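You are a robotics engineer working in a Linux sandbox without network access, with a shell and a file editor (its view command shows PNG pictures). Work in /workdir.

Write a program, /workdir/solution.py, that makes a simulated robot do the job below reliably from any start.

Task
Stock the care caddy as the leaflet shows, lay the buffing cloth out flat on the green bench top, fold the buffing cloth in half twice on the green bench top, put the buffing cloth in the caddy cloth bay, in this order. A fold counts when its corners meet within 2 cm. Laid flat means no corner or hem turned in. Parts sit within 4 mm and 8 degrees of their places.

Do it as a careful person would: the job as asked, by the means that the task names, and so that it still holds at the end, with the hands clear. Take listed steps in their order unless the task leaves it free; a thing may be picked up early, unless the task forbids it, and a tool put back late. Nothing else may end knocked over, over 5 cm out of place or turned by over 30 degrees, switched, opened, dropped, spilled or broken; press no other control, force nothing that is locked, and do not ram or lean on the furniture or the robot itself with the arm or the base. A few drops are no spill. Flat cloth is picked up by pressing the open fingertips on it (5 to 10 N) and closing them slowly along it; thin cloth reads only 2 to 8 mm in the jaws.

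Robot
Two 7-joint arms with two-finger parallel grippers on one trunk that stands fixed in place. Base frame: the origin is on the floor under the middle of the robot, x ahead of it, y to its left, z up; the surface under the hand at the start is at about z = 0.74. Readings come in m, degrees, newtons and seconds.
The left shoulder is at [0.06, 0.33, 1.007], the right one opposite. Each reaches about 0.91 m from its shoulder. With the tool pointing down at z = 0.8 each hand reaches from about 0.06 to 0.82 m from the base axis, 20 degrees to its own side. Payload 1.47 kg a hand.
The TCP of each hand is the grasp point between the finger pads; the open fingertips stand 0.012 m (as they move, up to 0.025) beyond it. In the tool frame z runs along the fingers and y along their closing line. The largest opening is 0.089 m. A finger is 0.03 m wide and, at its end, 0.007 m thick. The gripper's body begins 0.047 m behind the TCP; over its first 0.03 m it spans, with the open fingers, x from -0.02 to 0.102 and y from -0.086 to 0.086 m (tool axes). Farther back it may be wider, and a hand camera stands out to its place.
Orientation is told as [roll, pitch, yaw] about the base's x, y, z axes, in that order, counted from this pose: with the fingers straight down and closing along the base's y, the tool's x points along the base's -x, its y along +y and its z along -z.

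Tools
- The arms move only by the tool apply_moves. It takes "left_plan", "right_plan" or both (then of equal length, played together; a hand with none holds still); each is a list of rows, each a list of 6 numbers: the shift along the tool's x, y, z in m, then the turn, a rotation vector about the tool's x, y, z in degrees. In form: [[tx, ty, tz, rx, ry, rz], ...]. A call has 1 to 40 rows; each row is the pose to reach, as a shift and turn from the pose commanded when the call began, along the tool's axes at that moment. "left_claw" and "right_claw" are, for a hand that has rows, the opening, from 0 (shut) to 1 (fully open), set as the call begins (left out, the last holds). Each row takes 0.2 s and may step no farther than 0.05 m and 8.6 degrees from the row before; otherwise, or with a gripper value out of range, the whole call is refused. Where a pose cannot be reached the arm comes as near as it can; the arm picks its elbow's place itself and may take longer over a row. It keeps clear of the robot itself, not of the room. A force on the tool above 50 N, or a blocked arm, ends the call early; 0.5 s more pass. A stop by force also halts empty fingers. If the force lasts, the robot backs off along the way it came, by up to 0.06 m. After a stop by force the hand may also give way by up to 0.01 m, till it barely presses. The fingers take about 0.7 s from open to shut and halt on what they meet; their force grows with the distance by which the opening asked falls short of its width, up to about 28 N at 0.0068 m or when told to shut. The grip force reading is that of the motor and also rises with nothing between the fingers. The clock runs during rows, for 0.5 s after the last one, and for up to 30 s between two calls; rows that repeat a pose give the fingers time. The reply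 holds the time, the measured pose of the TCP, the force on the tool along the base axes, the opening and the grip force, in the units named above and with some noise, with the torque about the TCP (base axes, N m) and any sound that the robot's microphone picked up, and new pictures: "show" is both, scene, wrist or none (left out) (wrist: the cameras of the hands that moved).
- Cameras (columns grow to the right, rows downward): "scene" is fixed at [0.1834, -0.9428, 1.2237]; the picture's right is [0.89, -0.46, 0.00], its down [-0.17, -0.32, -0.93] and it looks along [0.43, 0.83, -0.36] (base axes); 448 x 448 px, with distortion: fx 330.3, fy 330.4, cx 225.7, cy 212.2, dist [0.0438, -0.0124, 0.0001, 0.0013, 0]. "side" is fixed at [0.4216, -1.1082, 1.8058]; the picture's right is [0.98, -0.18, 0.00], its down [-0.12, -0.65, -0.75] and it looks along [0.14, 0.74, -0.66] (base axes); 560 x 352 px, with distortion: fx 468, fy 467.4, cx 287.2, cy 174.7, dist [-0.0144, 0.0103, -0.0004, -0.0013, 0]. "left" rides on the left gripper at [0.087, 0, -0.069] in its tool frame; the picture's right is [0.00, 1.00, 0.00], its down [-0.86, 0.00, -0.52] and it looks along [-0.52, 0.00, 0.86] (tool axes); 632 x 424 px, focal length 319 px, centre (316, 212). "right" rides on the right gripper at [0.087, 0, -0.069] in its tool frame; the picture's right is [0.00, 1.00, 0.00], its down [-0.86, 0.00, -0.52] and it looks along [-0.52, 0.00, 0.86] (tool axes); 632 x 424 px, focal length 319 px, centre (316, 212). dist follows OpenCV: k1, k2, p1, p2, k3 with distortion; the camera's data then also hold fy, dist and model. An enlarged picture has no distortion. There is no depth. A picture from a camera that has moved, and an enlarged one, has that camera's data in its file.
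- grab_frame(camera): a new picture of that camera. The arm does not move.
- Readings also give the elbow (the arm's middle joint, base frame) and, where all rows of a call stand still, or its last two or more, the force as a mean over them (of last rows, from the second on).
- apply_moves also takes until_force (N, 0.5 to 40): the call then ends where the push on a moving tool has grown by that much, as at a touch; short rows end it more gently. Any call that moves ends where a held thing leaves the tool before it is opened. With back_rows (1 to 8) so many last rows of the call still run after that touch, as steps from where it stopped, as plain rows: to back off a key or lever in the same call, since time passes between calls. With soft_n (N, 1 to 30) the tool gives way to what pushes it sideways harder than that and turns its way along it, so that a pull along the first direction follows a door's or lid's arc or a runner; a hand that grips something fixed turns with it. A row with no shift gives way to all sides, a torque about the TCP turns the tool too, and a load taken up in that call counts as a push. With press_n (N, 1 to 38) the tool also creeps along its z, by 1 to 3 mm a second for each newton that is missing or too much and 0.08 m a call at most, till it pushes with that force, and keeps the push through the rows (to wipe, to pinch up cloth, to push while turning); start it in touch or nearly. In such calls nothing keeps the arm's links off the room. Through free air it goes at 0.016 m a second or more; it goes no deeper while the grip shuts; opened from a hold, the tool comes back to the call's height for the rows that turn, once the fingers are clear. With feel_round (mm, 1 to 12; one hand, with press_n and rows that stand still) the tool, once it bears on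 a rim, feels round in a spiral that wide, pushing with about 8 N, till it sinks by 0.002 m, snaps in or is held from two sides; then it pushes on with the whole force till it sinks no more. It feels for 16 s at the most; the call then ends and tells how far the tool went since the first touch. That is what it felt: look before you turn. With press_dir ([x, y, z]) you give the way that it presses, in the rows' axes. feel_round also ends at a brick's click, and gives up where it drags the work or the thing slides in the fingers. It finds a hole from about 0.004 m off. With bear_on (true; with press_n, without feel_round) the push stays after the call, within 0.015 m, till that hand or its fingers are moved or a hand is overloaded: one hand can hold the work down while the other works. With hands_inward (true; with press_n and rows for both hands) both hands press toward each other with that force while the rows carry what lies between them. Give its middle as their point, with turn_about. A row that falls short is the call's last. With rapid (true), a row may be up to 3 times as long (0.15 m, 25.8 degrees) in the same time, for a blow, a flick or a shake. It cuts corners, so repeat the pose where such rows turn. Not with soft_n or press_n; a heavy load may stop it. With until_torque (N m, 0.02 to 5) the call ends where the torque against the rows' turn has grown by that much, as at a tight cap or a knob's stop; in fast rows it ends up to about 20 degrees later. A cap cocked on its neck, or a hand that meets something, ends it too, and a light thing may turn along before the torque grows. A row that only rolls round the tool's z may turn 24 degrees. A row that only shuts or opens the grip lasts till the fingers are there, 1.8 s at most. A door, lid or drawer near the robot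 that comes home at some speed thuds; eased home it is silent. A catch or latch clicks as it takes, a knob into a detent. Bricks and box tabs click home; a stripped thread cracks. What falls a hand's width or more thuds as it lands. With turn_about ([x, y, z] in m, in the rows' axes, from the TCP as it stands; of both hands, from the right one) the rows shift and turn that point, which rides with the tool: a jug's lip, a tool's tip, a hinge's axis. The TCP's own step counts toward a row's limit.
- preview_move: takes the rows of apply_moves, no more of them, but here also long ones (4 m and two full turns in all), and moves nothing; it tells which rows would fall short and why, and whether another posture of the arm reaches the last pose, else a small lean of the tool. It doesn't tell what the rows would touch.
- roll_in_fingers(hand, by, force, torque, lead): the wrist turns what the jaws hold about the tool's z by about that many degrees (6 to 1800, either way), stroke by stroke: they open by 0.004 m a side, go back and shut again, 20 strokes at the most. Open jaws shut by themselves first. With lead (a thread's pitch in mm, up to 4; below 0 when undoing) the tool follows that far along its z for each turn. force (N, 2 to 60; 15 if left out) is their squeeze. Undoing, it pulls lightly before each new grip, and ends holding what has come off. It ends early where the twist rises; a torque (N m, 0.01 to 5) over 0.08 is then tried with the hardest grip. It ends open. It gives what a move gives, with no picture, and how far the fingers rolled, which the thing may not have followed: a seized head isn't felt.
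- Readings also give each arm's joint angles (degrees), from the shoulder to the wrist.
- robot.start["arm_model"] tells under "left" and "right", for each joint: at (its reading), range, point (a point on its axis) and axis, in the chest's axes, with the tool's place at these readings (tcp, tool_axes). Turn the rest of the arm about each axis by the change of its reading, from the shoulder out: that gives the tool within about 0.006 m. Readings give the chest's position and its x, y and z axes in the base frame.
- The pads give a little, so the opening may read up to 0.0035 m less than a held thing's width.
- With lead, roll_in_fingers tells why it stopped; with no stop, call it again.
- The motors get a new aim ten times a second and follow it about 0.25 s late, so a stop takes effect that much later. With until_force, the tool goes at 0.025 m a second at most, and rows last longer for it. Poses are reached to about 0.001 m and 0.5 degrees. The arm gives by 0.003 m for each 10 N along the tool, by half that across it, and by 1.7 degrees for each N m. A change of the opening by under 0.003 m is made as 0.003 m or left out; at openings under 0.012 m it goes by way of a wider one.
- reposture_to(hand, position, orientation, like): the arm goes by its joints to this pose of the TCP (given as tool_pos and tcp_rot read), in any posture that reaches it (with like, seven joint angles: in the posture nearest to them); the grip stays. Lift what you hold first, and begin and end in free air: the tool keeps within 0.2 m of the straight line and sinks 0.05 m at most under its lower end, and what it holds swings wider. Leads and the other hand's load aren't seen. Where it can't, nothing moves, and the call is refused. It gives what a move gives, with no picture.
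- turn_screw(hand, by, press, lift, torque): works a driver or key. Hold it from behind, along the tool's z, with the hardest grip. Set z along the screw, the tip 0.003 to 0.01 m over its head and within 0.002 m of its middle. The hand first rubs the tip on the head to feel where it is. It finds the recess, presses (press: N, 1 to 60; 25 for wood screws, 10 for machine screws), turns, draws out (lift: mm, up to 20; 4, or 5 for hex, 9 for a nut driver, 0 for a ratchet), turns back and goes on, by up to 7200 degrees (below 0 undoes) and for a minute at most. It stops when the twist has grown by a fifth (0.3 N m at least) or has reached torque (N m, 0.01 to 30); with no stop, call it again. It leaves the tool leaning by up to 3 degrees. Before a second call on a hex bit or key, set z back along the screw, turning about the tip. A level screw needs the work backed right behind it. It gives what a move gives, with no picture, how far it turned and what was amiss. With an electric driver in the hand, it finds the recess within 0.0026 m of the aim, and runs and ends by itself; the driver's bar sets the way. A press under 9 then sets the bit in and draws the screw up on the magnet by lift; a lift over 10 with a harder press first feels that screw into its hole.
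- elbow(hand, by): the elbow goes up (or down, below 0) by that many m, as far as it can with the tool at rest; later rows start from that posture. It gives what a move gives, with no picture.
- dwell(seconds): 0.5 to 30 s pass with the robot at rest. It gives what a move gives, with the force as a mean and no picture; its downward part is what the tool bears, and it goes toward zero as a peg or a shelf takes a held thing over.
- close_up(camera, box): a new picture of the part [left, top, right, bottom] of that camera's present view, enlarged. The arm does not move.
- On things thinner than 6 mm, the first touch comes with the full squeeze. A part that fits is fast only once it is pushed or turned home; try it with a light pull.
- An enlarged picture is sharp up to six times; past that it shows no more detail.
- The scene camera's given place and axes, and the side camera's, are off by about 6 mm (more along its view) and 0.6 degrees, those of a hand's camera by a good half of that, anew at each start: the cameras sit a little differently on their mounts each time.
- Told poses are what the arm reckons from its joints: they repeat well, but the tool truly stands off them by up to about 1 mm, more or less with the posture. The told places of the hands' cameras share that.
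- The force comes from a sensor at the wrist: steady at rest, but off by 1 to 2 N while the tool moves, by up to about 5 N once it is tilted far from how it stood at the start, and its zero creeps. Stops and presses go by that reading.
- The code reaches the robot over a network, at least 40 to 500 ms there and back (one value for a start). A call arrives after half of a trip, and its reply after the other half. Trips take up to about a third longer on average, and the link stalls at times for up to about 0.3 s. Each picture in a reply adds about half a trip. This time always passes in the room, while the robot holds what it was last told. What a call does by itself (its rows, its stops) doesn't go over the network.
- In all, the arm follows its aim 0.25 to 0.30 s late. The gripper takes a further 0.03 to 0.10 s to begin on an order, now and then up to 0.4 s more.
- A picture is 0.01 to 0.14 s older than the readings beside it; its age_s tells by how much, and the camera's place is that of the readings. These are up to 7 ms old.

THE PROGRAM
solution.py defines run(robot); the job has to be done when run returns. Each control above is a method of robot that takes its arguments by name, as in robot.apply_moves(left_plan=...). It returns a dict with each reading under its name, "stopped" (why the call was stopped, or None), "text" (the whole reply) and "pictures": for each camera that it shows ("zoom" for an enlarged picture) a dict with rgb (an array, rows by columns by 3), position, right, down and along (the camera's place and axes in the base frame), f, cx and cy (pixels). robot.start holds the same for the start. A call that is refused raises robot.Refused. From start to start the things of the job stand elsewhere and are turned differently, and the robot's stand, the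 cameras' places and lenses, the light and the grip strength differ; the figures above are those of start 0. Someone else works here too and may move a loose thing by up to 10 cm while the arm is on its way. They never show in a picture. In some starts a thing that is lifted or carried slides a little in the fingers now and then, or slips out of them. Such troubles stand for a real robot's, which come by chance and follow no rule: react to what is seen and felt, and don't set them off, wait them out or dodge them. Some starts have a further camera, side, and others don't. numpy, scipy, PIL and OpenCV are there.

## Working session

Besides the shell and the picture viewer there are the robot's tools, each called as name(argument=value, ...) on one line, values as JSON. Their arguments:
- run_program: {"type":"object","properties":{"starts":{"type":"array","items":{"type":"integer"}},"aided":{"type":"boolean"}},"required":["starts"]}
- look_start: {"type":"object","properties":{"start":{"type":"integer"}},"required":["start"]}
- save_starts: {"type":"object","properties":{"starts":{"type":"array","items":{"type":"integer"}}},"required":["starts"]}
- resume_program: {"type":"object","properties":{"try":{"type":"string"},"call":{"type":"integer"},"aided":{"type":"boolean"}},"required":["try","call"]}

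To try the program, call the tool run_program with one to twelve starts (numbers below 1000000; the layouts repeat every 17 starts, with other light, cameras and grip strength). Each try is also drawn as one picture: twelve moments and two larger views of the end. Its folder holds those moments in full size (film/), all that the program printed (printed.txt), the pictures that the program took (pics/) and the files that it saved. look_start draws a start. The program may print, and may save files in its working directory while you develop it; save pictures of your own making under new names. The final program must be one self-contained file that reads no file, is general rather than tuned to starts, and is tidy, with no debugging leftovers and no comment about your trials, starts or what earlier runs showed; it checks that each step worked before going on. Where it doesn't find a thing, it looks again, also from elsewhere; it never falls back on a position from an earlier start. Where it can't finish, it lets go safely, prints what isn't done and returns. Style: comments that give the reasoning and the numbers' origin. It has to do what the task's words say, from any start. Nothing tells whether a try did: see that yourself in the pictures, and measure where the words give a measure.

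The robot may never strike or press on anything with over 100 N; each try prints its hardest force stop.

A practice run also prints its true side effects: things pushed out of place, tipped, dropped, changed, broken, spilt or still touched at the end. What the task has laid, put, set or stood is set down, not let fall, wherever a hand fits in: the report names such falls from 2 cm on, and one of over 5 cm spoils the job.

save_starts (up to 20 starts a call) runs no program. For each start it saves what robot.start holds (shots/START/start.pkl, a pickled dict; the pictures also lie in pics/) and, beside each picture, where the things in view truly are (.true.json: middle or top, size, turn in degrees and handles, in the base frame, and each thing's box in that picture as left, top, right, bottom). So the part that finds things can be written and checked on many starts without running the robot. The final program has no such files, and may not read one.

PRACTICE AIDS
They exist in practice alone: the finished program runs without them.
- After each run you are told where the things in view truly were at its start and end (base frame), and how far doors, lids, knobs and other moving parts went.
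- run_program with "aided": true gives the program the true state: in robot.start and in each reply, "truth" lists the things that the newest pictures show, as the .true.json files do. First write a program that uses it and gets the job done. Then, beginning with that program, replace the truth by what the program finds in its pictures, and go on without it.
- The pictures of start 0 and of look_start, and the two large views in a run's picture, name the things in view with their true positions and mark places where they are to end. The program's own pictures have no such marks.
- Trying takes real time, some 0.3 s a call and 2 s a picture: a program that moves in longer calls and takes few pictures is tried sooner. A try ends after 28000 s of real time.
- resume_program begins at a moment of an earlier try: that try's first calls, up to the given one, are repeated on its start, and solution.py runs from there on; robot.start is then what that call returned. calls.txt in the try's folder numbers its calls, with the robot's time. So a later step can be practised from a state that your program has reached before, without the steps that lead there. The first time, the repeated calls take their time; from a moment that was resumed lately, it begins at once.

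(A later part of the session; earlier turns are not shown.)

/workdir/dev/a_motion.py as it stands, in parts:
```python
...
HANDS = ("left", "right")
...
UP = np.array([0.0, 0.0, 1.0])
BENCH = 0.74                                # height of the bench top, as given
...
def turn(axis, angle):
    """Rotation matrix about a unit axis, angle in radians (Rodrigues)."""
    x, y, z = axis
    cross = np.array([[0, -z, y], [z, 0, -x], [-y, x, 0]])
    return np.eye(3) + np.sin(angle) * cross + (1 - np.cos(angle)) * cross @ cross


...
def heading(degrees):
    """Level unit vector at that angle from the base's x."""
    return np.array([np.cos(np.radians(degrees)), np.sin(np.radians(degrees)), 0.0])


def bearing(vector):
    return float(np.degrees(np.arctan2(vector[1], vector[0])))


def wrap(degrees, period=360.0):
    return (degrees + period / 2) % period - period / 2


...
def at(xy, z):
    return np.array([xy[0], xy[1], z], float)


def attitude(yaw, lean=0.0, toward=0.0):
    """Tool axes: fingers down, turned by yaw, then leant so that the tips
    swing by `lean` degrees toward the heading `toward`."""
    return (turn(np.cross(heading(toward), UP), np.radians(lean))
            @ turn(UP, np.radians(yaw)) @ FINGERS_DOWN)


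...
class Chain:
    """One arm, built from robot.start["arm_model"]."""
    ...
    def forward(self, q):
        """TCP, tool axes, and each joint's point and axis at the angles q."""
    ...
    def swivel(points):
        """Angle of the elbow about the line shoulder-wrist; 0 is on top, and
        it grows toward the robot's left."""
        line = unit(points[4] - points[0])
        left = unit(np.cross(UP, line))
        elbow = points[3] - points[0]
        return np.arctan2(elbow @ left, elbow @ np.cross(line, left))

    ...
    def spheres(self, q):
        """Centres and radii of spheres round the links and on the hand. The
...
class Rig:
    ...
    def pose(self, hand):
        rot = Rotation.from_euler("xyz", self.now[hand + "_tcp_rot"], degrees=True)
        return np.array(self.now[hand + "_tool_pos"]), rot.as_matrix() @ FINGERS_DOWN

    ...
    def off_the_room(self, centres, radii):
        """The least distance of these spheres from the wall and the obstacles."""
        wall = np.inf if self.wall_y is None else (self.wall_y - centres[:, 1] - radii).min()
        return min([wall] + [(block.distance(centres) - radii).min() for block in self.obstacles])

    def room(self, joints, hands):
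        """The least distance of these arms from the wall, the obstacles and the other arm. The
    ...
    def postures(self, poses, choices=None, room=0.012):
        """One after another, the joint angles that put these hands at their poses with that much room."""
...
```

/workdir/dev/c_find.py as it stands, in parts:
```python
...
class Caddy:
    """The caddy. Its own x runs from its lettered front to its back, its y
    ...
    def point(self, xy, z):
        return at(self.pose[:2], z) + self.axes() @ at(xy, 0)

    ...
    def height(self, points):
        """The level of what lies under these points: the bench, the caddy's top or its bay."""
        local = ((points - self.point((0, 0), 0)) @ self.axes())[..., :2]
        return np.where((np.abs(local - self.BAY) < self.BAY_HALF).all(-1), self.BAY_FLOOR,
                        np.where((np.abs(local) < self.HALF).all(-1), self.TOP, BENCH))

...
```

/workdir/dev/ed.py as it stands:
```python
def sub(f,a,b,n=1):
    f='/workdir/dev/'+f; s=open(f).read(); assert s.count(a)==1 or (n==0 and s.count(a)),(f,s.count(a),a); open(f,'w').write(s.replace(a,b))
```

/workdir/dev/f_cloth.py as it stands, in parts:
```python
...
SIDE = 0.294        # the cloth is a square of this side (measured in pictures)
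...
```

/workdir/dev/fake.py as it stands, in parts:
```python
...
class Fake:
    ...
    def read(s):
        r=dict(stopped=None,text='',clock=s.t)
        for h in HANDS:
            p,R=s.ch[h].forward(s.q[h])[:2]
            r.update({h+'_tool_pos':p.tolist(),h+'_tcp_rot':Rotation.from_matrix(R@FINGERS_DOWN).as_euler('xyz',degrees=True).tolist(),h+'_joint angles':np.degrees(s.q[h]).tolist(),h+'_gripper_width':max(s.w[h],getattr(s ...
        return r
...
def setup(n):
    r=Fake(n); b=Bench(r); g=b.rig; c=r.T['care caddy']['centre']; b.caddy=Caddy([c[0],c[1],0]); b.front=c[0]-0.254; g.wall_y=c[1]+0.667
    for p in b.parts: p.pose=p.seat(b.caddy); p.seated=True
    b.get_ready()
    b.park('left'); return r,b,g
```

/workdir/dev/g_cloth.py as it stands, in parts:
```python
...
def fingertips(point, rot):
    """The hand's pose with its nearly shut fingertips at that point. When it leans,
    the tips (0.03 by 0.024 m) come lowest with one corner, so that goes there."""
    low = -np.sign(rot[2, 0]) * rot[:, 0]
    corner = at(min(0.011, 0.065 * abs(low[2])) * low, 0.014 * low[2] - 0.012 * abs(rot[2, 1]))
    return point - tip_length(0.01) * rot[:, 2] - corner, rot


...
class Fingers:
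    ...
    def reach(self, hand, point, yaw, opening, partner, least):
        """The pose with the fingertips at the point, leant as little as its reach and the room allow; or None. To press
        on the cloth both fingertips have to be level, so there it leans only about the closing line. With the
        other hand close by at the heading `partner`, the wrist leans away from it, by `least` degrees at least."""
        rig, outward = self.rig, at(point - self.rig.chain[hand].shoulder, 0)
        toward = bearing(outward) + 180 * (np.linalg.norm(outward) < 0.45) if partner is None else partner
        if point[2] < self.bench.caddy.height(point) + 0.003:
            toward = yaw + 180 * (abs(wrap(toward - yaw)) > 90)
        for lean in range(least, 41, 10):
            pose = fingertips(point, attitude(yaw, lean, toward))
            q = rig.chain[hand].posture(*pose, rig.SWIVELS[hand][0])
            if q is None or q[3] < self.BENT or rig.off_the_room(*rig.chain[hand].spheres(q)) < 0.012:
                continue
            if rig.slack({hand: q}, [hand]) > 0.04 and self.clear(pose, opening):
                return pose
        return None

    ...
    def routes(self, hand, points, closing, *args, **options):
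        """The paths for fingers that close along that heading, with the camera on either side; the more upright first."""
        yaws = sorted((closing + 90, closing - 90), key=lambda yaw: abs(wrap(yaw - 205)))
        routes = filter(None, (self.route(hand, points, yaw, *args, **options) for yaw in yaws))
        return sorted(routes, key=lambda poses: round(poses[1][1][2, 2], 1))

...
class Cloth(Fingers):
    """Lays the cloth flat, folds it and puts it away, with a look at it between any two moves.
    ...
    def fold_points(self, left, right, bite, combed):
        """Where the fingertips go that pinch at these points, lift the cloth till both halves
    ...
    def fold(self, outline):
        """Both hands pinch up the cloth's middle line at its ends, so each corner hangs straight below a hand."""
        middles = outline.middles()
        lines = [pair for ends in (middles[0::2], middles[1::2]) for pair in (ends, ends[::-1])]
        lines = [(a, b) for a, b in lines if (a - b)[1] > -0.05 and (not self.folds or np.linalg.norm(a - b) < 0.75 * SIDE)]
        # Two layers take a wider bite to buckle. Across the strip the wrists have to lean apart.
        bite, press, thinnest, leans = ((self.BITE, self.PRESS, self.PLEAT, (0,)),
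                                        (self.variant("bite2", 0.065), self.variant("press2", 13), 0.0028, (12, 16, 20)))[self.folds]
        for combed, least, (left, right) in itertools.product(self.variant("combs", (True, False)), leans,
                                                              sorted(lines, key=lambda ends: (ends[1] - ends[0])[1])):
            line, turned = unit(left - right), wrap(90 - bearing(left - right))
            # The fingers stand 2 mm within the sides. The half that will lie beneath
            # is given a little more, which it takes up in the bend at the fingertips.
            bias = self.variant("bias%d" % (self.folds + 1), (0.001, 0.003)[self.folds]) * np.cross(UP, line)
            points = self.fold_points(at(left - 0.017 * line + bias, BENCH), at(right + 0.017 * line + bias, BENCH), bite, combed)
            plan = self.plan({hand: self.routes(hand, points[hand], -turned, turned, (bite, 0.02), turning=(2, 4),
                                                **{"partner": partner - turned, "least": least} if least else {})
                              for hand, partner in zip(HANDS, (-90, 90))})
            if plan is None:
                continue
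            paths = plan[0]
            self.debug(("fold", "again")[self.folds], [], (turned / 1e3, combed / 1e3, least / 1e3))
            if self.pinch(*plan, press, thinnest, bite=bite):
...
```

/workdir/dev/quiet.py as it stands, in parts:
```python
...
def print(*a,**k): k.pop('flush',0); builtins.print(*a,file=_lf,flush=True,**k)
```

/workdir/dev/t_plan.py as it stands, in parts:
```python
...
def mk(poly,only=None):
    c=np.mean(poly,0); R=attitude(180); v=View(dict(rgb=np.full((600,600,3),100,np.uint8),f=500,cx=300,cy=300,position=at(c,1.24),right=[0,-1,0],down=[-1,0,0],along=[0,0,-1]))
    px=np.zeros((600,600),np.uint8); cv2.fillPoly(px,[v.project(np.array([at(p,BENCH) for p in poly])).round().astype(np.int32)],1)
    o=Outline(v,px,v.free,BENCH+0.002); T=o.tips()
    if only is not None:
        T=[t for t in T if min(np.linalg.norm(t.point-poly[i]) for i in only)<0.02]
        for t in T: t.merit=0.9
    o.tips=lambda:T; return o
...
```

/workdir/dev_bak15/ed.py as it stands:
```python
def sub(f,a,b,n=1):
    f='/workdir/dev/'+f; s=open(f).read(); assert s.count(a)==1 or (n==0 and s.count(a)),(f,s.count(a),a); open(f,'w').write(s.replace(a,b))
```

```bash
cd /workdir; cat dev/t_two.py; echo ------; cat dev/t_plan.py; echo ------; cat dev/x29.py; echo -----; cat dev/c2.py; echo -----; cat dev/c1.py; echo ----; cat mk.sh vv.sh sh1.sh; cat dev/mkres.py
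```

```text
src=open('/workdir/dev/t_plan.py').read().split('for n in map')[0]
exec(src)
n=int(sys.argv[1]); r,b,g=setup(n); c=Cloth(b); print(c.front,c.right,g.wall_y)
def best(centre,ang,lean,sep=0.113):
    P={h:fingertips(centre+s*sep/2*heading(ang),attitude(ang+(0 if h=='left' else 180),lean,ang+(180 if h=='left' else 0))) for h,s in zip(HANDS,(1,-1))}
    out=-9; 
    for J in g.postures(P,room=-1): 
        x=g.room(J,HANDS)
        if x>out: out=x
    return round(out*1e3)
for x,y in ((c.near+0.09,c.right+0.15),(c.near+0.15,c.right+0.09),(c.near+0.15,c.right+0.2)):
  print(round(x,2),round(y,2))
  for ang in (0,30,60,90,120,150,180): print('  ang',ang,[best(at((x,y),BENCH),ang,l) for l in (12,16,20,25,30)])
------
import os
exec(open('/workdir/dev/fake.py').read())
VAR=eval(os.environ.get("VAR","{'left':2}")); Cloth.variant=lambda s,k,d:VAR.get(k,d)
def dbg(s,tag,hands,*a):
    if tag in('chose','fold','away','wipe','again','trail','join','shift'): print(' ',tag,*[(np.array(x)*1e3).round().astype(int).tolist() for x in (a if tag=='wipe' else a[-1:])],end='')
    if tag=='stretched': print(' span%.2f'%(s.rig.pose('left')[0][1]-s.rig.pose('right')[0][1]),end='')
    if tag in('shut','scoop','laid','trailed'): print('  ',*[f"{h[0]}:yaw{bearing(-s.rig.pose(h)[1][:,0])%360:.0f} ln{np.degrees(np.arccos(-s.rig.pose(h)[1][2,2])):.0f} sw{np.degrees(Chain.swivel(s.rig.chain[h].forward(s.rig.joints()[h])[2])):.0f}" for h in hands],end='')
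Cloth.debug=dbg
def mk(poly,only=None):
    c=np.mean(poly,0); R=attitude(180); v=View(dict(rgb=np.full((600,600,3),100,np.uint8),f=500,cx=300,cy=300,position=at(c,1.24),right=[0,-1,0],down=[-1,0,0],along=[0,0,-1]))
    px=np.zeros((600,600),np.uint8); cv2.fillPoly(px,[v.project(np.array([at(p,BENCH) for p in poly])).round().astype(np.int32)],1)
    o=Outline(v,px,v.free,BENCH+0.002); T=o.tips()
    if only is not None:
        T=[t for t in T if min(np.linalg.norm(t.point-poly[i]) for i in only)<0.02]
        for t in T: t.merit=0.9
    o.tips=lambda:T; return o
Bench.recheck_caddy=lambda s,v:True; hand_view0=hand_view
def hand_view(rig,hand,reply=None): return hand_view0(rig,hand,reply) if reply else hand_view0(rig,hand,rig.robot.start)
W=os.environ.get('W','dlwf')
for n in map(int,sys.argv[1:]):
    r,b,g=setup(n); c=Cloth(b); print('\nstart',n,round(c.front,3),round(c.right,3),b.leaflet,end='')
    def look():
        h=c.hover(c.spot); P=g.pose(h); print(' view',h[0],(P[0]+P[1]@CAMERA_AT-c.spot)[:2].round(2),end='')
    def step(name,f,w=0.003):
        t=time.time(); t1=r.t; k=r.rep; print('\n ',name,end=''); r.least=w
        try: look(); x=f()
        except Failed as e: import traceback; print(' FAILED',e,[f.name for f in traceback.extract_tb(e.__traceback__)][2:],end=''); c.holding=[]
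        else: print(' ->',x,end='')
        print(f' cpu{time.time()-t:.1f} sim{r.t-t1:.0f} rep{r.rep-k}',end='')
    h=at(r.T['buffing cloth']['centre'],BENCH); m=c.middle; S=SIDE/2
    H=[h+(0.03,0.12,0),h+(-0.06,0.02,0),h+(-0.02,-0.1,0),h+(0.06,-0.02,0)]
    if 'd' in W:
        for k,sd in ((0,1),(1,-1),(2,1),(3,-1),('bay',1)):
            bay=b.caddy.point(Caddy.BAY,BENCH)
            step('draw',lambda:c.draw_out(mk(H,[k]) if k!='bay' else mk([bay+0.07*np.array(v) for v in ((1,1,0),(1,-1,0),(-1,-1,0),(-1,1,0))],[2])))
            if not c.holding: continue
            hd=at(c.fingertip('left'),BENCH); u=c.way; t=hd-0.35*u; v=np.cross(UP,u)*sd; B=hd-0.2*u+0.07*v; t=t+(k==2)*0.07*u+0.02*v
            D=[hd,B,t,t+0.15*u-0.05*v]
            step('tail',lambda:c.take_second(mk(D,[2])))
            if c.holding==['right']:
                p=at(c.fingertip('right'),BENCH); A=p+((-0.2,0.17,0),(-0.25,0.09,0))[k==2]
                step('apex',lambda:c.take_second(mk([p+(0.02,-0.03,0),p+(0.02,0.35,0),A],[2])))
            print(' holding',c.holding,end=''); c.set_down()
    C=[m+(-S,S,0),m+(-S,-S,0),m+(S,-S,0),m+(S,S,0)]
    for nm,only in (('near',(0,1)),('far',(2,3)))*('l' in W): step(nm,lambda:c.lay_out(mk(C,only)))
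    def rect(t,w,a,b): u=np.cross(w,UP); return [t+i*a/2*w+j*b/2*u for i,j in ((1,1),(1,-1),(-1,-1),(-1,1))]
    def wp(fl):
        o=mk(C); o.flaps=lambda:fl; c.wiped=[]; return c.wipe(o)
    def sh(o): c.shifts=0; return c.shift(o,0.022)
    if 's' in W:
        for d,a in (((-0.07,0,0),0),((0.08,0.04,0),10),((0,-0.04,0),-20),((0.05,0.1,0),30)): step('shift',lambda:sh(mk(rect(m+d,heading(a),SIDE,SIDE))))
    if 'w' in W:
        step('wipefar',lambda:wp([(m+(S-0.08,s*(S-0.04),0),0) for s in (1,-1)]))
        step('wipenear',lambda:wp([(m+(-S+0.06,s*(S-0.04),0),180) for s in (1,-1)]))
        for i in range(4): step('wipec%d'%i,lambda:wp([(m+0.72*(C[i]-m),bearing(C[i]-m))]))
    if 'f' in W:
      for a in eval(os.environ.get('A','[0]')):
        w=heading(a); c.folds=0; step('fold1',lambda:c.fold(mk(rect(m+(float(os.environ.get('DX',0)),0,0),w,SIDE,SIDE))))
        if c.folds==1: step('fold2',lambda:c.fold(mk(rect(c.spot,c.spines[0],S,SIDE) if not os.environ.get('Y') else rect(m+eval(os.environ['Y']),heading(90),S,SIDE))),0.006)
        if c.folds==2: step('bay',lambda:c.put_away(mk(rect(c.spot,w,S,S))),0.01)
------
SNAP=V.get('snap',()); WRIST=V.get('wrist',()); VAR.update(V)
def tc(c): return np.round(np.array(c.rig.truth['buffing cloth']['own_corners'])*1e3).astype(int).tolist()
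_carry=Fingers.carry
def _stepc(c,P,step=0.02):
    if (c.folds or 0)<V.get('steps',9): return _carry(c,P,step)
    for i in range(len(next(iter(P.values())))):
        _carry(c,{h:[p[i]] for h,p in P.items()},step)
        _snap(c,f'c{i}'); print('  ',i,tc(c),[(np.round(c.fingertip(h)*1e3).tolist(),c.rig.opening(h)) for h in P])
Fingers.carry=_stepc
def go(c,b,g):
    print(V); c.folds=V.get('folds'); c.spines=[heading(0)] if c.folds==1 else [heading(90),heading(0)]
    for i in range(V.get('n',3)):
        o=show(c)
        if c.advance(o): print('DONE'); return
    show(c)
-----
_rng=np.random.default_rng()
def _var(s,k,d):
    v=VAR.get(k,d)
    if isinstance(v,list):
        v=v[_rng.integers(len(v))]; print('   var',k,v)
    return v
Fingers.variant=_var
_tips=Cloth.tips
def _ttips(s,o):
    t=s.rig.truth.get('buffing cloth')
    if t and VAR.get('known') and not len(s.known):
        s.known=np.array(t['own_corners']); r=_tips(s,o); s.known=[]; return r
    return _tips(s,o)
Cloth.tips=_ttips
_stacked=Cloth.stacked
def _tst(s,o):
    r=_stacked(s,o); print('   stacked',r); return True
Cloth.stacked=_tst
def _apart(C,folds):
    C=np.array(C); D=cdist(C,C)*1e3
    return round(D.max()) if folds==2 else round(min(max(D[0,1],D[2,3]),max(D[0,3],D[1,2]))) if folds==1 else ''
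-----
VAR={}
def _snap(s,tag):
    g=s.rig; cam='side' if 'side' in g.robot.start['pictures'] or getattr(g,'hasside',False) else 'scene'
    if not hasattr(g,'sv'): g.sv=View(g.robot.start['pictures'].get(cam) or g.call('grab_frame',camera=cam)['pictures'][cam])
    hs=list(s.holding) or None
    c=np.mean([s.fingertip(h) for h in hs],0) if hs else s.spot.copy(); c=(c+at(s.middle,(c[2]+BENCH)/2))/2
    u=g.sv.project(c); r=g.sv.f*0.22/np.linalg.norm(c-g.sv.pos); H,W=g.sv.rgb.shape[:2]
    u=np.clip(u,[1.5*r,r],[W-1.5*r,H-r])
    p=g.call('close_up',camera=cam,box=[int(u[0]-1.5*r),int(u[1]-r),int(u[0]+1.5*r),int(u[1]+r)])['pictures']['zoom']
    pickle.dump(dict(pic=p,truth=dict(g.truth)),open(f'x{g.n:03d}_{tag}.pkl','wb'))
class TimeUp(Exception): pass
def _cd(s,tag,hands,*a):
    r=s.rig.now; f=lambda v:np.round(np.array(v)*1e3).astype(int).tolist()
    if tag=='sides':
        o=a[0]; q,stray=o.quadrangle(); t=s.rig.truth.get('buffing cloth')
        print(f"#{s.rig.n} t={r['clock']:.0f} LOOK folds={s.folds} open={o.area/SIDE**2:.2f} whole={o.whole} bay={int(s.in_bay(o))} neat={int(_neat(s,o,s.folds or 0))} sides",f(np.linalg.norm(q-np.roll(q,1,0),axis=1)),'stray',f(stray),'mid',f(o.centre[:2]),*(['truth',f(t['own_corners']),t['lies_open'],t['top_z'],'apart',_apart(t['own_corners'],s.folds)] if t else []))
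        if time.time()-s.rig.t0>VAR.get('real',1e9): raise TimeUp()
        return
    if tag not in ('carried','open','op','up'): print(f"#{s.rig.n} t={r['clock']:.0f} {tag}",*[f"{h[0]}{f(s.fingertip(h))} yaw{bearing(-s.rig.pose(h)[1][:,0])%360:.0f} ln{np.degrees(np.arccos(-s.rig.pose(h)[1][2,2])):.0f} sw{np.degrees(Chain.swivel(s.rig.chain[h].forward(s.rig.joints()[h])[2])):.0f} F{r[h+'_wrist_force']} w{r[h+'_gripper_width']*1e3:.1f}" for h in hands],*[f(x) for x in a])
    if tag in SNAP and s.folds: _snap(s,tag)
    if tag in WRIST and s.folds:
        for h in hands:
            p=s.rig.call('close_up',camera=h,box=[106,100,526,380])['pictures']['zoom']; pickle.dump(dict(pic=p),open(f'w{s.rig.n:03d}_{tag}_{h[0]}.pkl','wb')); print('    tc',f(s.rig.truth['buffing cloth']['own_corners']))
SNAP=(); WRIST=()
Fingers.debug=_cd; Fingers.variant=lambda s,k,d:VAR.get(k,d)
_neat=Cloth.neat
def _tneat(s,o,folds):
    t=s.rig.truth.get('buffing cloth')
    if not folds or not t or not VAR.get('truth'): return _neat(s,o,folds)
    return _apart(t['own_corners'],folds)<=VAR['truth'] and abs(o.area/SIDE**2*2**folds-1)<0.2
Cloth.neat=_tneat
def run(robot):
    b=Bench(robot); g=b.rig
    try:
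        b.look_round(); print('cad',b.caddy.pose*[1e3,1e3,57.3],round(b.caddy.misfit,2),[p.key for p in b.parts if p.pose is None],b.front,g.wall_y)
        Stocker(b).stock()
    except Exception: print(traceback.format_exc()[-900:])
    try:
        print('CLOTH',g.n); c=Cloth(b)
        while True:
            c.stow(); print('DONE')
            if not VAR.get('loop'): break
            c.folds=None
    except TimeUp: c.set_down()
    except Exception: print(traceback.format_exc()[-900:])
    b.stand_back()
    print('rt',round(time.time()-g.t0),g.now['clock'],[p.key for p in b.parts if not p.seated])

def _apart(C,folds):
    C=np.array(C); D=cdist(C,C)*1e3
    return round(D.max()) if folds==2 else round(min(max(D[0,1],D[2,3]),max(D[0,3],D[1,2]))) if folds==1 else ''
----
#!/bin/sh
cd /workdir/dev && cat [a-h]_*.py dbg.py "$@" > ../solution.py && python3 -m py_compile ../solution.py && wc -l ../solution.py
#!/bin/sh
echo "V=dict($2)" > /workdir/dev/v.py; cd /workdir; ./mk.sh quiet.py r1.py c1.py res.py v.py $1 >/dev/null
#!/bin/sh
# sh1.sh RUN/S : log and one picture with side, top and wrist views
cd /workdir; cut -c1-250 runs/$(echo $1 | sed 's,/,_start,')/log.txt | grep -v "^go\|^rt"; N=280 python3 dev/story.py $1 >/dev/null; O=v/b.png python3 dev/xs.py 4 420x280 $1:w 2>/dev/null
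python3 -c "
import cv2,numpy as np
a,b=cv2.imread('v/a.png'),cv2.imread('v/b.png'); W=max(a.shape[1],b.shape[1])
cv2.imwrite('v/a.png',np.vstack([np.pad(x,((0,0),(0,W-x.shape[1]),(0,0))) for x in (a,b)]))"
# mkres.py RUN/S@CALL=fn ... -> dev/res.py : benches as those runs knew them, picked by the clock
exec(open('/workdir/dev/ld.py').read())
import os
R=[]
for spec in sys.argv[1:]:
    spec,fn=spec.split('='); run,call=spec.split('@'); run=run.replace('/','_start'); n=int(run.split('start')[1]); call=int(call)
    t=float([l for l in open(f'runs/{run}/calls.txt') if l.split()[0]==str(call)][0].split()[1])
    ds=[pickle.load(open(f,'rb')) for f in sorted(glob.glob(f'runs/{run}/p*r.pkl'))]; d=([x for x in ds if x['read']['clock']<=t+1] or ds)[-1]
    g,vs,T=shot(n%17); lf=Leaflet.find(vs); c0=T['care caddy']['centre']; c=d['truth'].get('care caddy') or T['care caddy']
    sp=(d['truth'].get('buffing cloth') or T['buffing cloth'])['centre']
    R.append((t,fn,[c['centre'][0],c['centre'][1],float(np.radians(c['yaw']+90))],c0[0]-0.254,c0[1]+0.667,lf.tolist(),d['mount'].tolist(),'side' in g.robot.start['pictures'],list(sp)))
open('/workdir/dev/res.py','w').write(f'''
RES={R!r}
def run(robot):
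    b=Bench.__new__(Bench); g=b.rig=Rig(robot); b.steps=leaflet_steps(); b.parts=sum(b.steps,[])
    t=g.call('dwell',seconds=0.5)['clock']; _,fn,cad,b.front,g.wall_y,lf,mt,g.hasside,sp=min(RES,key=lambda r:abs(r[0]+1-t))
    b.caddy=Caddy(cad); b.leaflet=np.array(lf); g.obstacles=Leaflet.blocks(b.leaflet); g.mount['right']=np.array(mt)
    for p in b.parts: p.pose=p.seat(b.caddy); p.seated=True
    c=Cloth(b); c.spot=at(sp,BENCH); print(fn,time.strftime('%X'))
    try: globals()[fn](c,b,g)
    except Exception: print(traceback.format_exc()[-900:])
    print('rt',round(time.time()-g.t0),g.now['clock']-t,time.strftime('%X'))
def show(c):
    o=c.look(); c.debug('sides',[],o); return o
''')
print([r[:2] for r in R])
```

```bash
cd /workdir; cat > dev/t_two2.py <<'E'
src=open('/workdir/dev/t_plan.py').read().split('for n in map')[0]
exec(src)
n=int(sys.argv[1]); r,b,g=setup(n); c=Cloth(b); print(c.front,c.right,g.wall_y)
names=['elbow','housing','p2','fore1','fore2','wr+','wr-','p6','0.21']
def lim(J):
    sp={h:g.chain[h].spheres(J[h]) for h in HANDS}; (L,lr),(R,rr)=sp.values(); link=(lr[:,None]+rr)>0
    D=cdist(L,R)-lr[:,None]-rr-np.where(link,0.035,0.012); i,j=np.unravel_index(D.argmin(),D.shape)
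    nm=lambda k:names[k] if k<9 else (Chain.HAND[k-9]*1e3).round().astype(int).tolist()
    return round(D.min()*1e3),nm(i),nm(j),[round(g.off_the_room(*sp[h])*1e3) for h in HANDS],[round(np.degrees(Chain.swivel(g.chain[h].forward(J[h])[2]))) for h in HANDS]
def best(centre,ang,lean,sep=0.113,flip=(0,0)):
    P={h:fingertips(centre+s*sep/2*heading(ang),attitude(ang+(0 if h=='left' else 180)+f,lean,ang+(180 if h=='left' else 0))) for h,s,f in zip(HANDS,(1,-1),flip)}
    Js=sorted(g.postures(P,room=-1),key=lambda J:-g.room(J,HANDS))
    return lim(Js[0]) if Js else None
for x,y in ((c.near+0.09,c.right+0.15),):
  for flip in ((0,0),(180,180),(0,180),(180,0)):
    print(flip)
    for l in (12,20,30): print('  lean',l,best(at((x,y),BENCH),90,l,flip=flip))
E
python3 dev/t_two2.py 7
```

```text
0.278 0.11400000000000002 0.5650000000000001
(0, 0)
  lean 12 (-30, 'p6', [112, 16, -100], [158, 255], [-15, -50])
  lean 20 None
  lean 30 None
(180, 180)
  lean 12 (5, 'wr-', '0.21', [120, 279], [-15, 0])
  lean 20 (43, [-58, -16, -80], [-58, 16, -80], [107, 277], [-45, 0])
  lean 30 (58, [-16, 38, 21], [-16, -38, 21], [89, 275], [-30, 0])
(0, 180)
  lean 12 (-30, [112, -16, -100], 'p6', [158, 279], [-15, 0])
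  lean 20 None
  lean 30 None
(180, 0)
  lean 12 (-30, 'p6', [112, -16, -100], [120, 255], [-60, -50])
  lean 20 (-9, [-58, 16, -80], [112, 16, -63], [107, 272], [-75, -25])
  lean 30 (33, [-58, -16, -80], [112, -16, -63], [89, 275], [-15, -50])
```

```bash
cd /workdir; cat > dev/t_two2.py <<'E'
src=open('/workdir/dev/t_plan.py').read().split('for n in map')[0]
exec(src)
names=['elbow','housing','p2','fore1','fore2','wr+','wr-','p6','0.21']
def lim(J):
    sp={h:g.chain[h].spheres(J[h]) for h in HANDS}; (L,lr),(R,rr)=sp.values(); link=(lr[:,None]+rr)>0
    D=cdist(L,R)-lr[:,None]-rr-np.where(link,0.035,0.012); i,j=np.unravel_index(D.argmin(),D.shape)
    nm=lambda k:names[k] if k<9 else (Chain.HAND[k-9]*1e3).round().astype(int).tolist()
    return round(g.room(J,HANDS)*1e3),[round(np.degrees(J[h][3])) for h in HANDS]
def best(centre,ang,lean,sep=0.113,flip=(180,180)):
    P={h:fingertips(centre+s*sep/2*heading(ang),attitude(ang+(0 if h=='left' else 180)+f,lean,ang+(180 if h=='left' else 0))) for h,s,f in zip(HANDS,(1,-1),flip)}
    Js=sorted(g.postures(P,room=-1),key=lambda J:-g.room(J,HANDS))
    return lim(Js[0]) if Js else None
for n in map(int,sys.argv[1:]):
 r,b,g=setup(n); c=Cloth(b); print(n,c.front,c.right,g.wall_y)
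 for x,y in ((c.near+0.09,c.right+0.15),):
  for ang in (-15,0,15,30,45,60,90,120,135,150,165,180): print('  ang',ang,[best(at((x,y),BENCH),ang,l) for l in (14,17,20,25)])
E
python3 dev/t_two2.py 7 10 12
```

```text
7 0.278 0.11400000000000002 0.5650000000000001
  ang -15 [(-24, [130, 73]), (-10, [127, 73]), (40, [123, 73]), (55, [117, 74])]
  ang 0 [(4, [130, 83]), (18, [127, 85]), (43, [124, 87]), (55, [118, 87])]
  ang 15 [(11, [131, 91]), (25, [128, 93]), (42, [125, 95]), (55, [120, 97])]
  ang 30 [(17, [134, 97]), (30, [131, 100]), (43, [128, 99]), (55, [123, 105])]
  ang 45 [(14, [137, 96]), (30, [135, 98]), (43, [133, 103]), (55, [127, 110])]
  ang 60 [None, (30, [138, 100]), (43, [136, 102]), (55, [133, 106])]
  ang 90 [(18, [151, 97]), (30, [148, 100]), (43, [147, 102]), (55, [148, 105])]
  ang 120 [(18, [160, 83]), (30, [161, 85]), (43, [161, 86]), (55, [161, 87])]
  ang 135 [(18, [164, 73]), (30, [164, 73]), (43, [166, 74]), (55, [166, 73])]
  ang 150 [(18, [165, 57]), (30, [168, 56]), (43, [168, 54]), (55, [170, 50])]
  ang 165 [(18, [166, 33]), None, None, None]
  ang 180 [None, None, None, None]
10 0.42800000000000005 0.013999999999999999 0.465
  ang -15 [(-11, [83, 79]), (0, [78, 80]), (13, [72, 82]), (11, [62, 85])]
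  ang 0 [(5, [86, 87]), (16, [81, 90]), (29, [76, 92]), (46, [66, 94])]
  ang 15 [(9, [90, 94]), (12, [86, 97]), (25, [81, 99]), (55, [72, 98])]
  ang 30 [(13, [95, 95]), (30, [91, 95]), (43, [87, 100]), (55, [81, 107])]
  ang 45 [None, (30, [98, 97]), (43, [95, 99]), (55, [87, 103])]
  ang 60 [(18, [107, 95]), (30, [103, 98]), (43, [102, 101]), (55, [97, 108])]
  ang 90 [(18, [117, 88]), (30, [117, 90]), (43, [117, 92]), (55, [118, 96])]
  ang 120 [(18, [131, 68]), (30, [130, 68]), (43, [131, 68]), (55, [133, 68])]
  ang 135 [(18, [134, 50]), (30, [134, 49]), (43, [135, 46]), (55, [137, 43])]
  ang 150 [None, None, None, None]
  ang 165 [None, None, None, None]
  ang 180 [None, None, None, None]
12 0.278 0.21400000000000002 0.665
  ang -15 [None, None, None, None]
  ang 0 [None, None, (43, [124, 30]), (55, [118, 37])]
  ang 15 [(11, [131, 51]), (26, [128, 56]), (43, [124, 57]), (55, [119, 62])]
  ang 30 [(11, [132, 63]), (25, [129, 64]), (43, [126, 68]), (55, [119, 74])]
  ang 45 [(18, [134, 68]), (30, [132, 70]), (43, [129, 74]), (55, [124, 81])]
  ang 60 [None, None, None, (55, [129, 83])]
  ang 90 [(15, [146, 66]), (30, [145, 70]), (43, [144, 74]), (55, [141, 79])]
  ang 120 [(18, [154, 40]), (30, [155, 45]), (43, [154, 50]), (55, [155, 56])]
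  ang 135 [None, None, None, None]
  ang 150 [None, None, None, None]
  ang 165 [None, None, None, None]
  ang 180 [None, None, None, None]
```

```bash
cd /workdir; cat > dev/t_two3.py <<'E'
src=open('/workdir/dev/t_two2.py').read().split('for n in map(int,sys')[0]
exec(src)
for n in map(int,sys.argv[1:]):
 r,b,g=setup(n); c=Cloth(b); print(n,'front %.3f right %.3f edge %.3f near %.3f'%(c.front,c.right,c.edge,c.near),b.caddy.pose.round(3),Caddy.HALF)
 for x,z in ((c.edge,0.145),(c.edge,0.075),(c.near,0.145),(c.near+0.12,0.03),(c.near+0.18,0.03)):
  print(' x %.2f z %.2f'%(x,z),[(y,(lambda v:v and (v[0],v[1][0],v[1][1]))(best(at((x,y),BENCH+z),90,18))) for y in (-0.1,-0.05,0,0.05,0.1,0.15,0.2,0.25,0.3)])
E
python3 dev/t_two3.py 7 10 12 15 | sed 's/None/-/g'
```

```text
7 front 0.278 right 0.114 edge 0.223 near 0.311 [ 0.532 -0.102  0.   ] (0.1, 0.166)
 x 0.22 z 0.14 [(-0.1, -), (-0.05, (34, 150, 169)), (0, (34, 162, 164)), (0.05, (34, 163, 155)), (0.1, (34, 167, 147)), (0.15, (34, 171, 139)), (0.2, (34, 170, 130)), (0.25, (34, 170, 120)), (0.3, (34, 168, 109))]
 x 0.22 z 0.07 [(-0.1, -), (-0.05, -), (0, (34, 166, 169)), (0.05, -), (0.1, -), (0.15, -), (0.2, -), (0.25, -), (0.3, -)]
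 x 0.31 z 0.14 [(-0.1, (34, 134, 161)), (-0.05, (34, 142, 157)), (0, (34, 148, 153)), (0.05, (34, 153, 147)), (0.1, (34, 157, 137)), (0.15, (34, 157, 130)), (0.2, (34, 158, 121)), (0.25, (34, 161, 111)), (0.3, (34, 158, 100))]
 x 0.43 z 0.03 [(-0.1, (34, 120, 146)), (-0.05, (34, 127, 143)), (0, (34, 132, 138)), (0.05, (34, 137, 132)), (0.1, (34, 140, 125)), (0.15, (34, 142, 118)), (0.2, (34, 143, 109)), (0.25, (34, 142, 99)), (0.3, (34, 143, 87))]
 x 0.49 z 0.03 [(-0.1, (34, 109, 134)), (-0.05, (34, 116, 130)), (0, (34, 121, 127)), (0.05, (34, 125, 120)), (0.1, (34, 128, 114)), (0.15, (34, 130, 107)), (0.2, (34, 133, 98)), (0.25, (34, 133, 87)), (0.3, (34, 130, 73))]
10 front 0.428 right 0.014 edge 0.373 near 0.461 [ 0.682 -0.202  0.   ] (0.1, 0.166)
 x 0.37 z 0.14 [(-0.1, (34, 128, 151)), (-0.05, (34, 132, 148)), (0, (34, 137, 143)), (0.05, (34, 142, 138)), (0.1, (34, 145, 129)), (0.15, (34, 147, 121)), (0.2, (34, 147, 113)), (0.25, (24, 148, 105)), (0.3, (-26, 144, 91))]
 x 0.37 z 0.07 [(-0.1, (34, 129, 155)), (-0.05, (34, 136, 151)), (0, (34, 142, 147)), (0.05, (34, 146, 141)), (0.1, (34, 150, 134)), (0.15, (34, 155, 127)), (0.2, (34, 156, 118)), (0.25, (24, 152, 108)), (0.3, (-26, 150, 97))]
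 x 0.46 z 0.14 [(-0.1, (34, 113, 135)), (-0.05, (34, 119, 132)), (0, (34, 124, 128)), (0.05, (34, 126, 123)), (0.1, (34, 128, 114)), (0.15, (34, 130, 109)), (0.2, (34, 133, 98)), (0.25, (24, 133, 89)), (0.3, (-26, 131, 76))]
 x 0.58 z 0.03 [(-0.1, (35, 89, 114)), (-0.05, (34, 102, 110)), (0, (34, 101, 106)), (0.05, (34, 105, 101)), (0.1, (34, 108, 94)), (0.15, (34, 110, 86)), (0.2, (35, 110, 75)), (0.25, (24, 110, 60)), (0.3, (-26, 112, 29))]
 x 0.64 z 0.03 [(-0.1, (34, 72, 97)), (-0.05, (34, 85, 95)), (0, (34, 91, 91)), (0.05, (34, 93, 84)), (0.1, (34, 94, 77)), (0.15, (34, 96, 66)), (0.2, (34, 95, 50)), (0.25, -), (0.3, -)]
12 front 0.278 right 0.214 edge 0.223 near 0.311 [ 0.532 -0.002  0.   ] (0.1, 0.166)
 x 0.22 z 0.14 [(-0.1, -), (-0.05, (34, 150, 168)), (0, (34, 162, 164)), (0.05, (34, 163, 155)), (0.1, (34, 167, 147)), (0.15, (34, 171, 139)), (0.2, (34, 170, 130)), (0.25, (34, 170, 120)), (0.3, (34, 168, 109))]
 x 0.22 z 0.07 [(-0.1, -), (-0.05, -), (0, (34, 166, 169)), (0.05, -), (0.1, -), (0.15, -), (0.2, -), (0.25, -), (0.3, -)]
 x 0.31 z 0.14 [(-0.1, (34, 134, 161)), (-0.05, (34, 142, 158)), (0, (34, 148, 153)), (0.05, (34, 153, 147)), (0.1, (34, 157, 140)), (0.15, (34, 157, 129)), (0.2, (34, 158, 121)), (0.25, (34, 161, 111)), (0.3, (34, 158, 100))]
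 x 0.43 z 0.03 [(-0.1, (35, 120, 145)), (-0.05, (34, 127, 143)), (0, (34, 132, 138)), (0.05, (34, 137, 131)), (0.1, (34, 140, 125)), (0.15, (34, 142, 118)), (0.2, (34, 143, 109)), (0.25, (34, 142, 99)), (0.3, (34, 143, 87))]
 x 0.49 z 0.03 [(-0.1, (34, 109, 134)), (-0.05, (34, 116, 130)), (0, (34, 121, 127)), (0.05, (34, 125, 120)), (0.1, (34, 128, 114)), (0.15, (34, 130, 107)), (0.2, (34, 133, 98)), (0.25, (34, 133, 87)), (0.3, (34, 130, 73))]
15 front 0.228 right 0.064 edge 0.190 near 0.290 [ 0.482 -0.152  0.   ] (0.1, 0.166)
 x 0.19 z 0.14 [(-0.1, -), (-0.05, -), (0, (34, 164, 165)), (0.05, (18, 170, 158)), (0.1, -), (0.15, -), (0.2, -), (0.25, -), (0.3, -)]
 x 0.19 z 0.07 [(-0.1, -), (-0.05, -), (0, (34, 170, 170)), (0.05, -), (0.1, -), (0.15, -), (0.2, -), (0.25, -), (0.3, -)]
 x 0.29 z 0.14 [(-0.1, (35, 136, 164)), (-0.05, (34, 145, 161)), (0, (34, 151, 156)), (0.05, (34, 154, 149)), (0.1, (34, 159, 142)), (0.15, (34, 160, 134)), (0.2, (34, 163, 123)), (0.25, (34, 161, 113)), (0.3, (24, 160, 102))]
 x 0.41 z 0.03 [(-0.1, (34, 124, 149)), (-0.05, (34, 130, 145)), (0, (34, 136, 142)), (0.05, (34, 141, 135)), (0.1, (35, 144, 129)), (0.15, (34, 146, 121)), (0.2, (34, 147, 113)), (0.25, (34, 147, 103)), (0.3, (24, 144, 91))]
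 x 0.47 z 0.03 [(-0.1, (34, 113, 138)), (-0.05, (34, 120, 135)), (0, (34, 125, 130)), (0.05, (34, 129, 124)), (0.1, (34, 132, 118)), (0.15, (34, 134, 111)), (0.2, (34, 135, 102)), (0.25, (34, 137, 91)), (0.3, (24, 133, 79))]
```

```bash
cd /workdir; cat > /tmp/e.py <<'E'
exec(open('/workdir/dev/ed.py').read())
sub('g_cloth.py','''        if point[2] < self.bench.caddy.height(point) + 0.003:
            toward = yaw + 180 * (abs(wrap(toward - yaw)) > 90)
        for lean in range(least, 41, 10):
            pose = fingertips(point, attitude(yaw, lean, toward))
''','''        tilt = np.interp(point[0], self.variant("tiltx", (0.2, 0.4)), self.variant("tilts", (30, 0))) * (least > 10)      # leant apart, the elbows would fold up near the trunk
        if point[2] < self.bench.caddy.height(point) + 0.003:
            toward, tilt = yaw + 180 * (abs(wrap(toward - yaw)) > 90), 0
        for lean in range(least, 41, 10):
            pose = fingertips(point, turn(heading(90), np.radians(tilt * (partner is not None and abs(heading(partner)[1])))) @ attitude(yaw, lean, toward))
''')
sub('g_cloth.py','(12, 16, 20)))','(18, 22)))')
E
python3 /tmp/e.py; python3 - <<'E'
import numpy as np
from scipy.spatial.transform import Rotation as R
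print(R.from_rotvec([0,0.5,0]).apply([0,0,-1]))
E
cd /workdir; W=f A="[0]" python3 dev/t_plan.py 7 10 12 15 0 1 2>&1 | cut -c1-330
```

```text
[-0.47942554  0.         -0.87758256]

start 7 0.278 0.114 [ 0.745 -0.06  -0.007]
  fold1 view r [-0.06 -0.11]  fold [0, 1, 0]   l:yaw270 ln0 sw-39 r:yaw270 ln0 sw-0   l:yaw270 ln0 sw-28 r:yaw270 ln0 sw-1 -> True cpu1.1 sim29 rep1
  fold2 view r [ 0.02 -0.07] -> False cpu2.8 sim8 rep0
start 10 0.428 0.014 [ 0.885 -0.14   0.232]
  fold1 view r [-0.06 -0.03]  fold [0, 1, 0]   l:yaw270 ln0 sw-53 r:yaw270 ln0 sw-0   l:yaw270 ln0 sw-50 r:yaw270 ln0 sw-0 -> True cpu0.9 sim30 rep1
  fold2 view r [0.02 0.01] -> False cpu3.2 sim8 rep0
start 12 0.278 0.214 [0.72  0.064 0.314]
  fold1 view r [-0.06 -0.19]  fold [0, 1, 0]   l:yaw270 ln0 sw-35 r:yaw270 ln0 sw0   l:yaw270 ln0 sw-28 r:yaw270 ln0 sw-0 -> True cpu2.1 sim31 rep2
  fold2 view r [ 0.02 -0.15] -> False cpu5.3 sim8 rep0
start 15 0.228 0.064 [0.654 0.028 0.105]
  fold1 view r [ 0.02 -0.07]  fold [0, 1, 0]   l:yaw270 ln0 sw-44 r:yaw270 ln0 sw0   l:yaw270 ln0 sw-37 r:yaw270 ln0 sw-1 -> True cpu1.0 sim30 rep1
  fold2 view r [ 0.02 -0.07] -> False cpu2.8 sim8 rep0
start 0 0.278 0.014 [ 0.762 -0.12   0.247]
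  fold1 view r [ 0.03 -0.08]  fold [0, 1, 0]   l:yaw270 ln0 sw-41 r:yaw270 ln0 sw-0   l:yaw270 ln0 sw-39 r:yaw270 ln0 sw-1 -> True cpu1.0 sim32 rep2
  fold2 view r [ 0.03 -0.08] -> False cpu2.6 sim9 rep0
start 1 0.378 0.014 [ 0.827 -0.004  0.382]
  fold1 view r [-0.06 -0.03]  fold [0, 1, 0]   l:yaw270 ln0 sw-33 r:yaw270 ln0 sw0   l:yaw270 ln0 sw-42 r:yaw270 ln0 sw-1 -> True cpu1.3 sim35 rep4
  fold2 view r [ 0.03 -0.08] -> False cpu3.3 sim9 rep0
```

```bash
cd /workdir; cat dev/t_why3.py; cat > dev/t_two4.py <<'E'
src=open('/workdir/dev/t_plan.py').read().split('for n in map')[0]
exec(src)
exec(open('/workdir/dev/t_why3.py').read().split("def explain")[1].join(["def explain",""]).split('\nfor ')[0].split('\nn=')[0]) if 0 else None
n=int(sys.argv[1]); r,b,g=setup(n); c=Cloth(b); c.folds=1; c.spines=[heading(0)]
S=SIDE/2
def rect(t,w,a,b): u=np.cross(w,UP); return [t+i*a/2*w+j*b/2*u for i,j in ((1,1),(1,-1),(-1,-1),(-1,1))]
_plan=c.plan
def plan(routes):
    print({h:len(v) for h,v in routes.items()})
    for L in routes['left']:
      for R in routes['right']:
        out=[]
        for i in range(len(L)):
            Js=sorted(g.postures({'left':L[i],'right':R[i]},room=-1),key=lambda J:-g.room(J,HANDS))
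            out.append(round(g.room(Js[0],HANDS)*1e3) if Js else None)
        print('  ',[round(bearing(-P[1][1][:,0])) for P in (L,R)],out)
    return _plan(routes)
c.plan=plan
_reach=c.reach
def reach(*a):
    p=_reach(*a)
    if p is None: print('   no reach',a[0],a[1].round(3),round(a[2]))
    return p
c.reach=reach
print(c.fold(mk(rect(c.middle-(0.05,0,0),heading(0),S,SIDE))))
E
python3 dev/t_two4.py 7 | head -60
```

```text
src=open('/workdir/dev/t_plan.py').read().split('for n in map')[0]
exec(src)
def explain(g,paths):
    any_=False
    for J in g.postures({h:x[0] for h,x in paths.items()}):
        any_=True; J0=J
        rows=g.rows({h:x[0] for h,x in paths.items()},{h:x[1:] for h,x in paths.items()},0.06,15.)
        for ps in zip(*rows.values()):
            J2=dict(J,**{h:g.chain[h].solve(J[h],*p) for h,p in zip(rows,ps)}); bad=any(q is None for q in J2.values())
            if bad or g.slack(J2,rows)<-0.0 or g.room(J2,rows)<0.008:
                print('     WHY sw0',[round(np.degrees(Chain.swivel(g.chain[h].forward(J0[h])[2]))) for h in rows],[(p[0]*1000).round() for p in ps],*([] if bad else [np.degrees(J2[h]).round() for h in rows]),None if bad else ([round(g.slack(J2,[h]),2) for h in rows],round(g.room(J2,rows),3))); break
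            J=J2
        else: print('     ok')
    if not any_: print('     no start posture',[x[0][0] for x in paths.values()])
if __name__=='__main__':
  for n in map(int,sys.argv[1:]):
    r,b,g=setup(n); c=Cloth(b); print('start',n,c.front,c.right,g.wall_y)
    _plan=c.plan; _reach=c.reach
    def reach(hand,point,*a):
        p=_reach(hand,point,*a)
        if p is None: print('     no reach',hand,point,a)
        return p
    def plan(routes):
        p=_plan(routes); print('  plan',{h:len(x) for h,x in routes.items()},p is not None)
        if p is None and all(routes.values()):
            paths={h:x[0] for h,x in routes.items()}; print('   leans',[[round(np.degrees(np.arccos(-p[1][2,2]))) for p in x] for x in paths.values()]); explain(g,paths)
        return p
    c.reach=reach; c.plan=plan; m=c.middle; S=SIDE/2
    C=[m+(-S,S,0),m+(-S,-S,0),m+(S,-S,0),m+(S,S,0)]; o=mk(C,(0,1)); b.travel('right',c.viewpoint('right',c.spot))
    a,bb=c.pairs(o)[0]
    c.lay_plan(o,(a,bb),0,(max(c.front-0.05,0.195),c.near+0.25))
   no reach left [0.464 0.264 0.86 ] 0
   no reach right [0.276 0.188 0.884] 45
{'left': 1, 'right': 1}
   [-180, -180] [-10, -10, -17, -15, -10, -10, -9, -10, -10]
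   no reach left [0.352 0.258 0.86 ] 180
   no reach left [0.352 0.258 0.86 ] 0
   no reach right [0.464 0.258 0.86 ] 180
   no reach right [0.464 0.258 0.86 ] 0
{'left': 0, 'right': 0}
   no reach left [0.464 0.264 0.86 ] 0
   no reach right [0.276 0.188 0.884] 45
{'left': 1, 'right': 1}
   [-180, -180] [-4, -4, -4, 2, -4, -4, -4, -4, -4]
   no reach left [0.352 0.258 0.86 ] 180
   no reach left [0.352 0.258 0.86 ] 0
   no reach right [0.464 0.258 0.86 ] 180
   no reach right [0.464 0.258 0.86 ] 0
{'left': 0, 'right': 0}
   no reach left [0.464 0.264 0.86 ] 0
   no reach right [0.32  0.188 0.884] 45
{'left': 1, 'right': 1}
   [-180, -180] [-10, -10, -17, -18, -10, -10, -10, -10, -10]
   no reach left [0.352 0.258 0.86 ] 180
   no reach left [0.352 0.258 0.86 ] 0
   no reach right [0.464 0.258 0.86 ] 180
   no reach right [0.464 0.258 0.86 ] 0
{'left': 0, 'right': 0}
   no reach left [0.464 0.264 0.86 ] 0
   no reach right [0.32  0.188 0.884] 45
{'left': 1, 'right': 1}
   [-180, -180] [-4, -4, -4, 0, -4, -4, -4, -4, -4]
   no reach left [0.352 0.258 0.86 ] 180
   no reach left [0.352 0.258 0.86 ] 0
   no reach right [0.464 0.258 0.86 ] 180
   no reach right [0.464 0.258 0.86 ] 0
{'left': 0, 'right': 0}
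False
```

```bash
cd /workdir; cat > /tmp/e.py <<'E'
exec(open('/workdir/dev/ed.py').read())
sub('g_cloth.py','(18, 22)))','self.variant("leans2", (24, 28))))')
sub('g_cloth.py','''            points = self.fold_points(at(left - 0.017 * line + bias, BENCH), at(right + 0.017 * line + bias, BENCH), bite, combed)''',
'''            inset = (self.variant("inset2", 0.01) if least else 0.017) * line
            points = self.fold_points(at(left - inset + bias, BENCH), at(right + inset + bias, BENCH), bite, combed)''')
E
python3 /tmp/e.py; python3 dev/t_two4.py 7 | head -20;  W=f A="[0]" python3 dev/t_plan.py 7 10 12 15 0 1 2>&1 | grep -v fold1| cut -c1-330
```

```text
   no reach left [0.471 0.264 0.86 ] 0
   no reach right [0.271 0.186 0.884] 45
{'left': 1, 'right': 1}
   [-180, -180] [18, 18, 18, 10, 18, 18, 18, 18, 18]
   no reach left [0.345 0.258 0.86 ] 180
   no reach left [0.345 0.258 0.86 ] 0
   no reach right [0.471 0.258 0.86 ] 180
   no reach right [0.471 0.258 0.86 ] 0
{'left': 0, 'right': 0}
   no reach left [0.471 0.264 0.86 ] 0
   no reach right [0.271 0.186 0.884] 45
{'left': 1, 'right': 1}
   [-180, -180] [36, 36, 27, 23, 36, 36, 36, 36, 36]
   no reach left [0.345 0.258 0.86 ] 180
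   no reach left [0.345 0.258 0.86 ] 0
   no reach right [0.471 0.258 0.86 ] 180
   no reach right [0.471 0.258 0.86 ] 0
{'left': 0, 'right': 0}
   no reach left [0.471 0.264 0.86 ] 0
   no reach right [0.315 0.186 0.884] 45

start 7 0.278 0.114 [ 0.745 -0.06  -0.007]
  fold2 view r [ 0.02 -0.07] -> False cpu3.7 sim8 rep0
start 10 0.428 0.014 [ 0.885 -0.14   0.232]
  fold2 view r [0.02 0.01] -> False cpu4.4 sim8 rep0
start 12 0.278 0.214 [0.72  0.064 0.314]
  fold2 view r [ 0.02 -0.15]  again [90, 1, 28]   l:yaw180 ln28 sw-33 r:yaw180 ln28 sw11   l:yaw270 ln28 sw-29 r:yaw270 ln28 sw-7 -> True cpu5.4 sim40 rep0
  bay view r [ 0.03 -0.16]  away [9, 0]   l:yaw270 ln2 sw-39   l:yaw270 ln0 sw-57 -> True cpu1.7 sim50 rep3
start 15 0.228 0.064 [0.654 0.028 0.105]
  fold2 view r [ 0.02 -0.07]  again [90, 1, 28]   l:yaw180 ln28 sw-34 r:yaw180 ln28 sw0   l:yaw270 ln28 sw-39 r:yaw270 ln28 sw1 -> True cpu2.7 sim40 rep1
  bay view r [-0.06 -0.03]  away [0, 0]   r:yaw270 ln2 sw3   r:yaw270 ln0 sw8 -> True cpu0.9 sim41 rep0
start 0 0.278 0.014 [ 0.762 -0.12   0.247]
  fold2 view r [ 0.03 -0.08] -> False cpu3.5 sim9 rep0
start 1 0.378 0.014 [ 0.827 -0.004  0.382]
  fold2 view r [ 0.03 -0.08] -> False cpu4.1 sim9 rep0
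```

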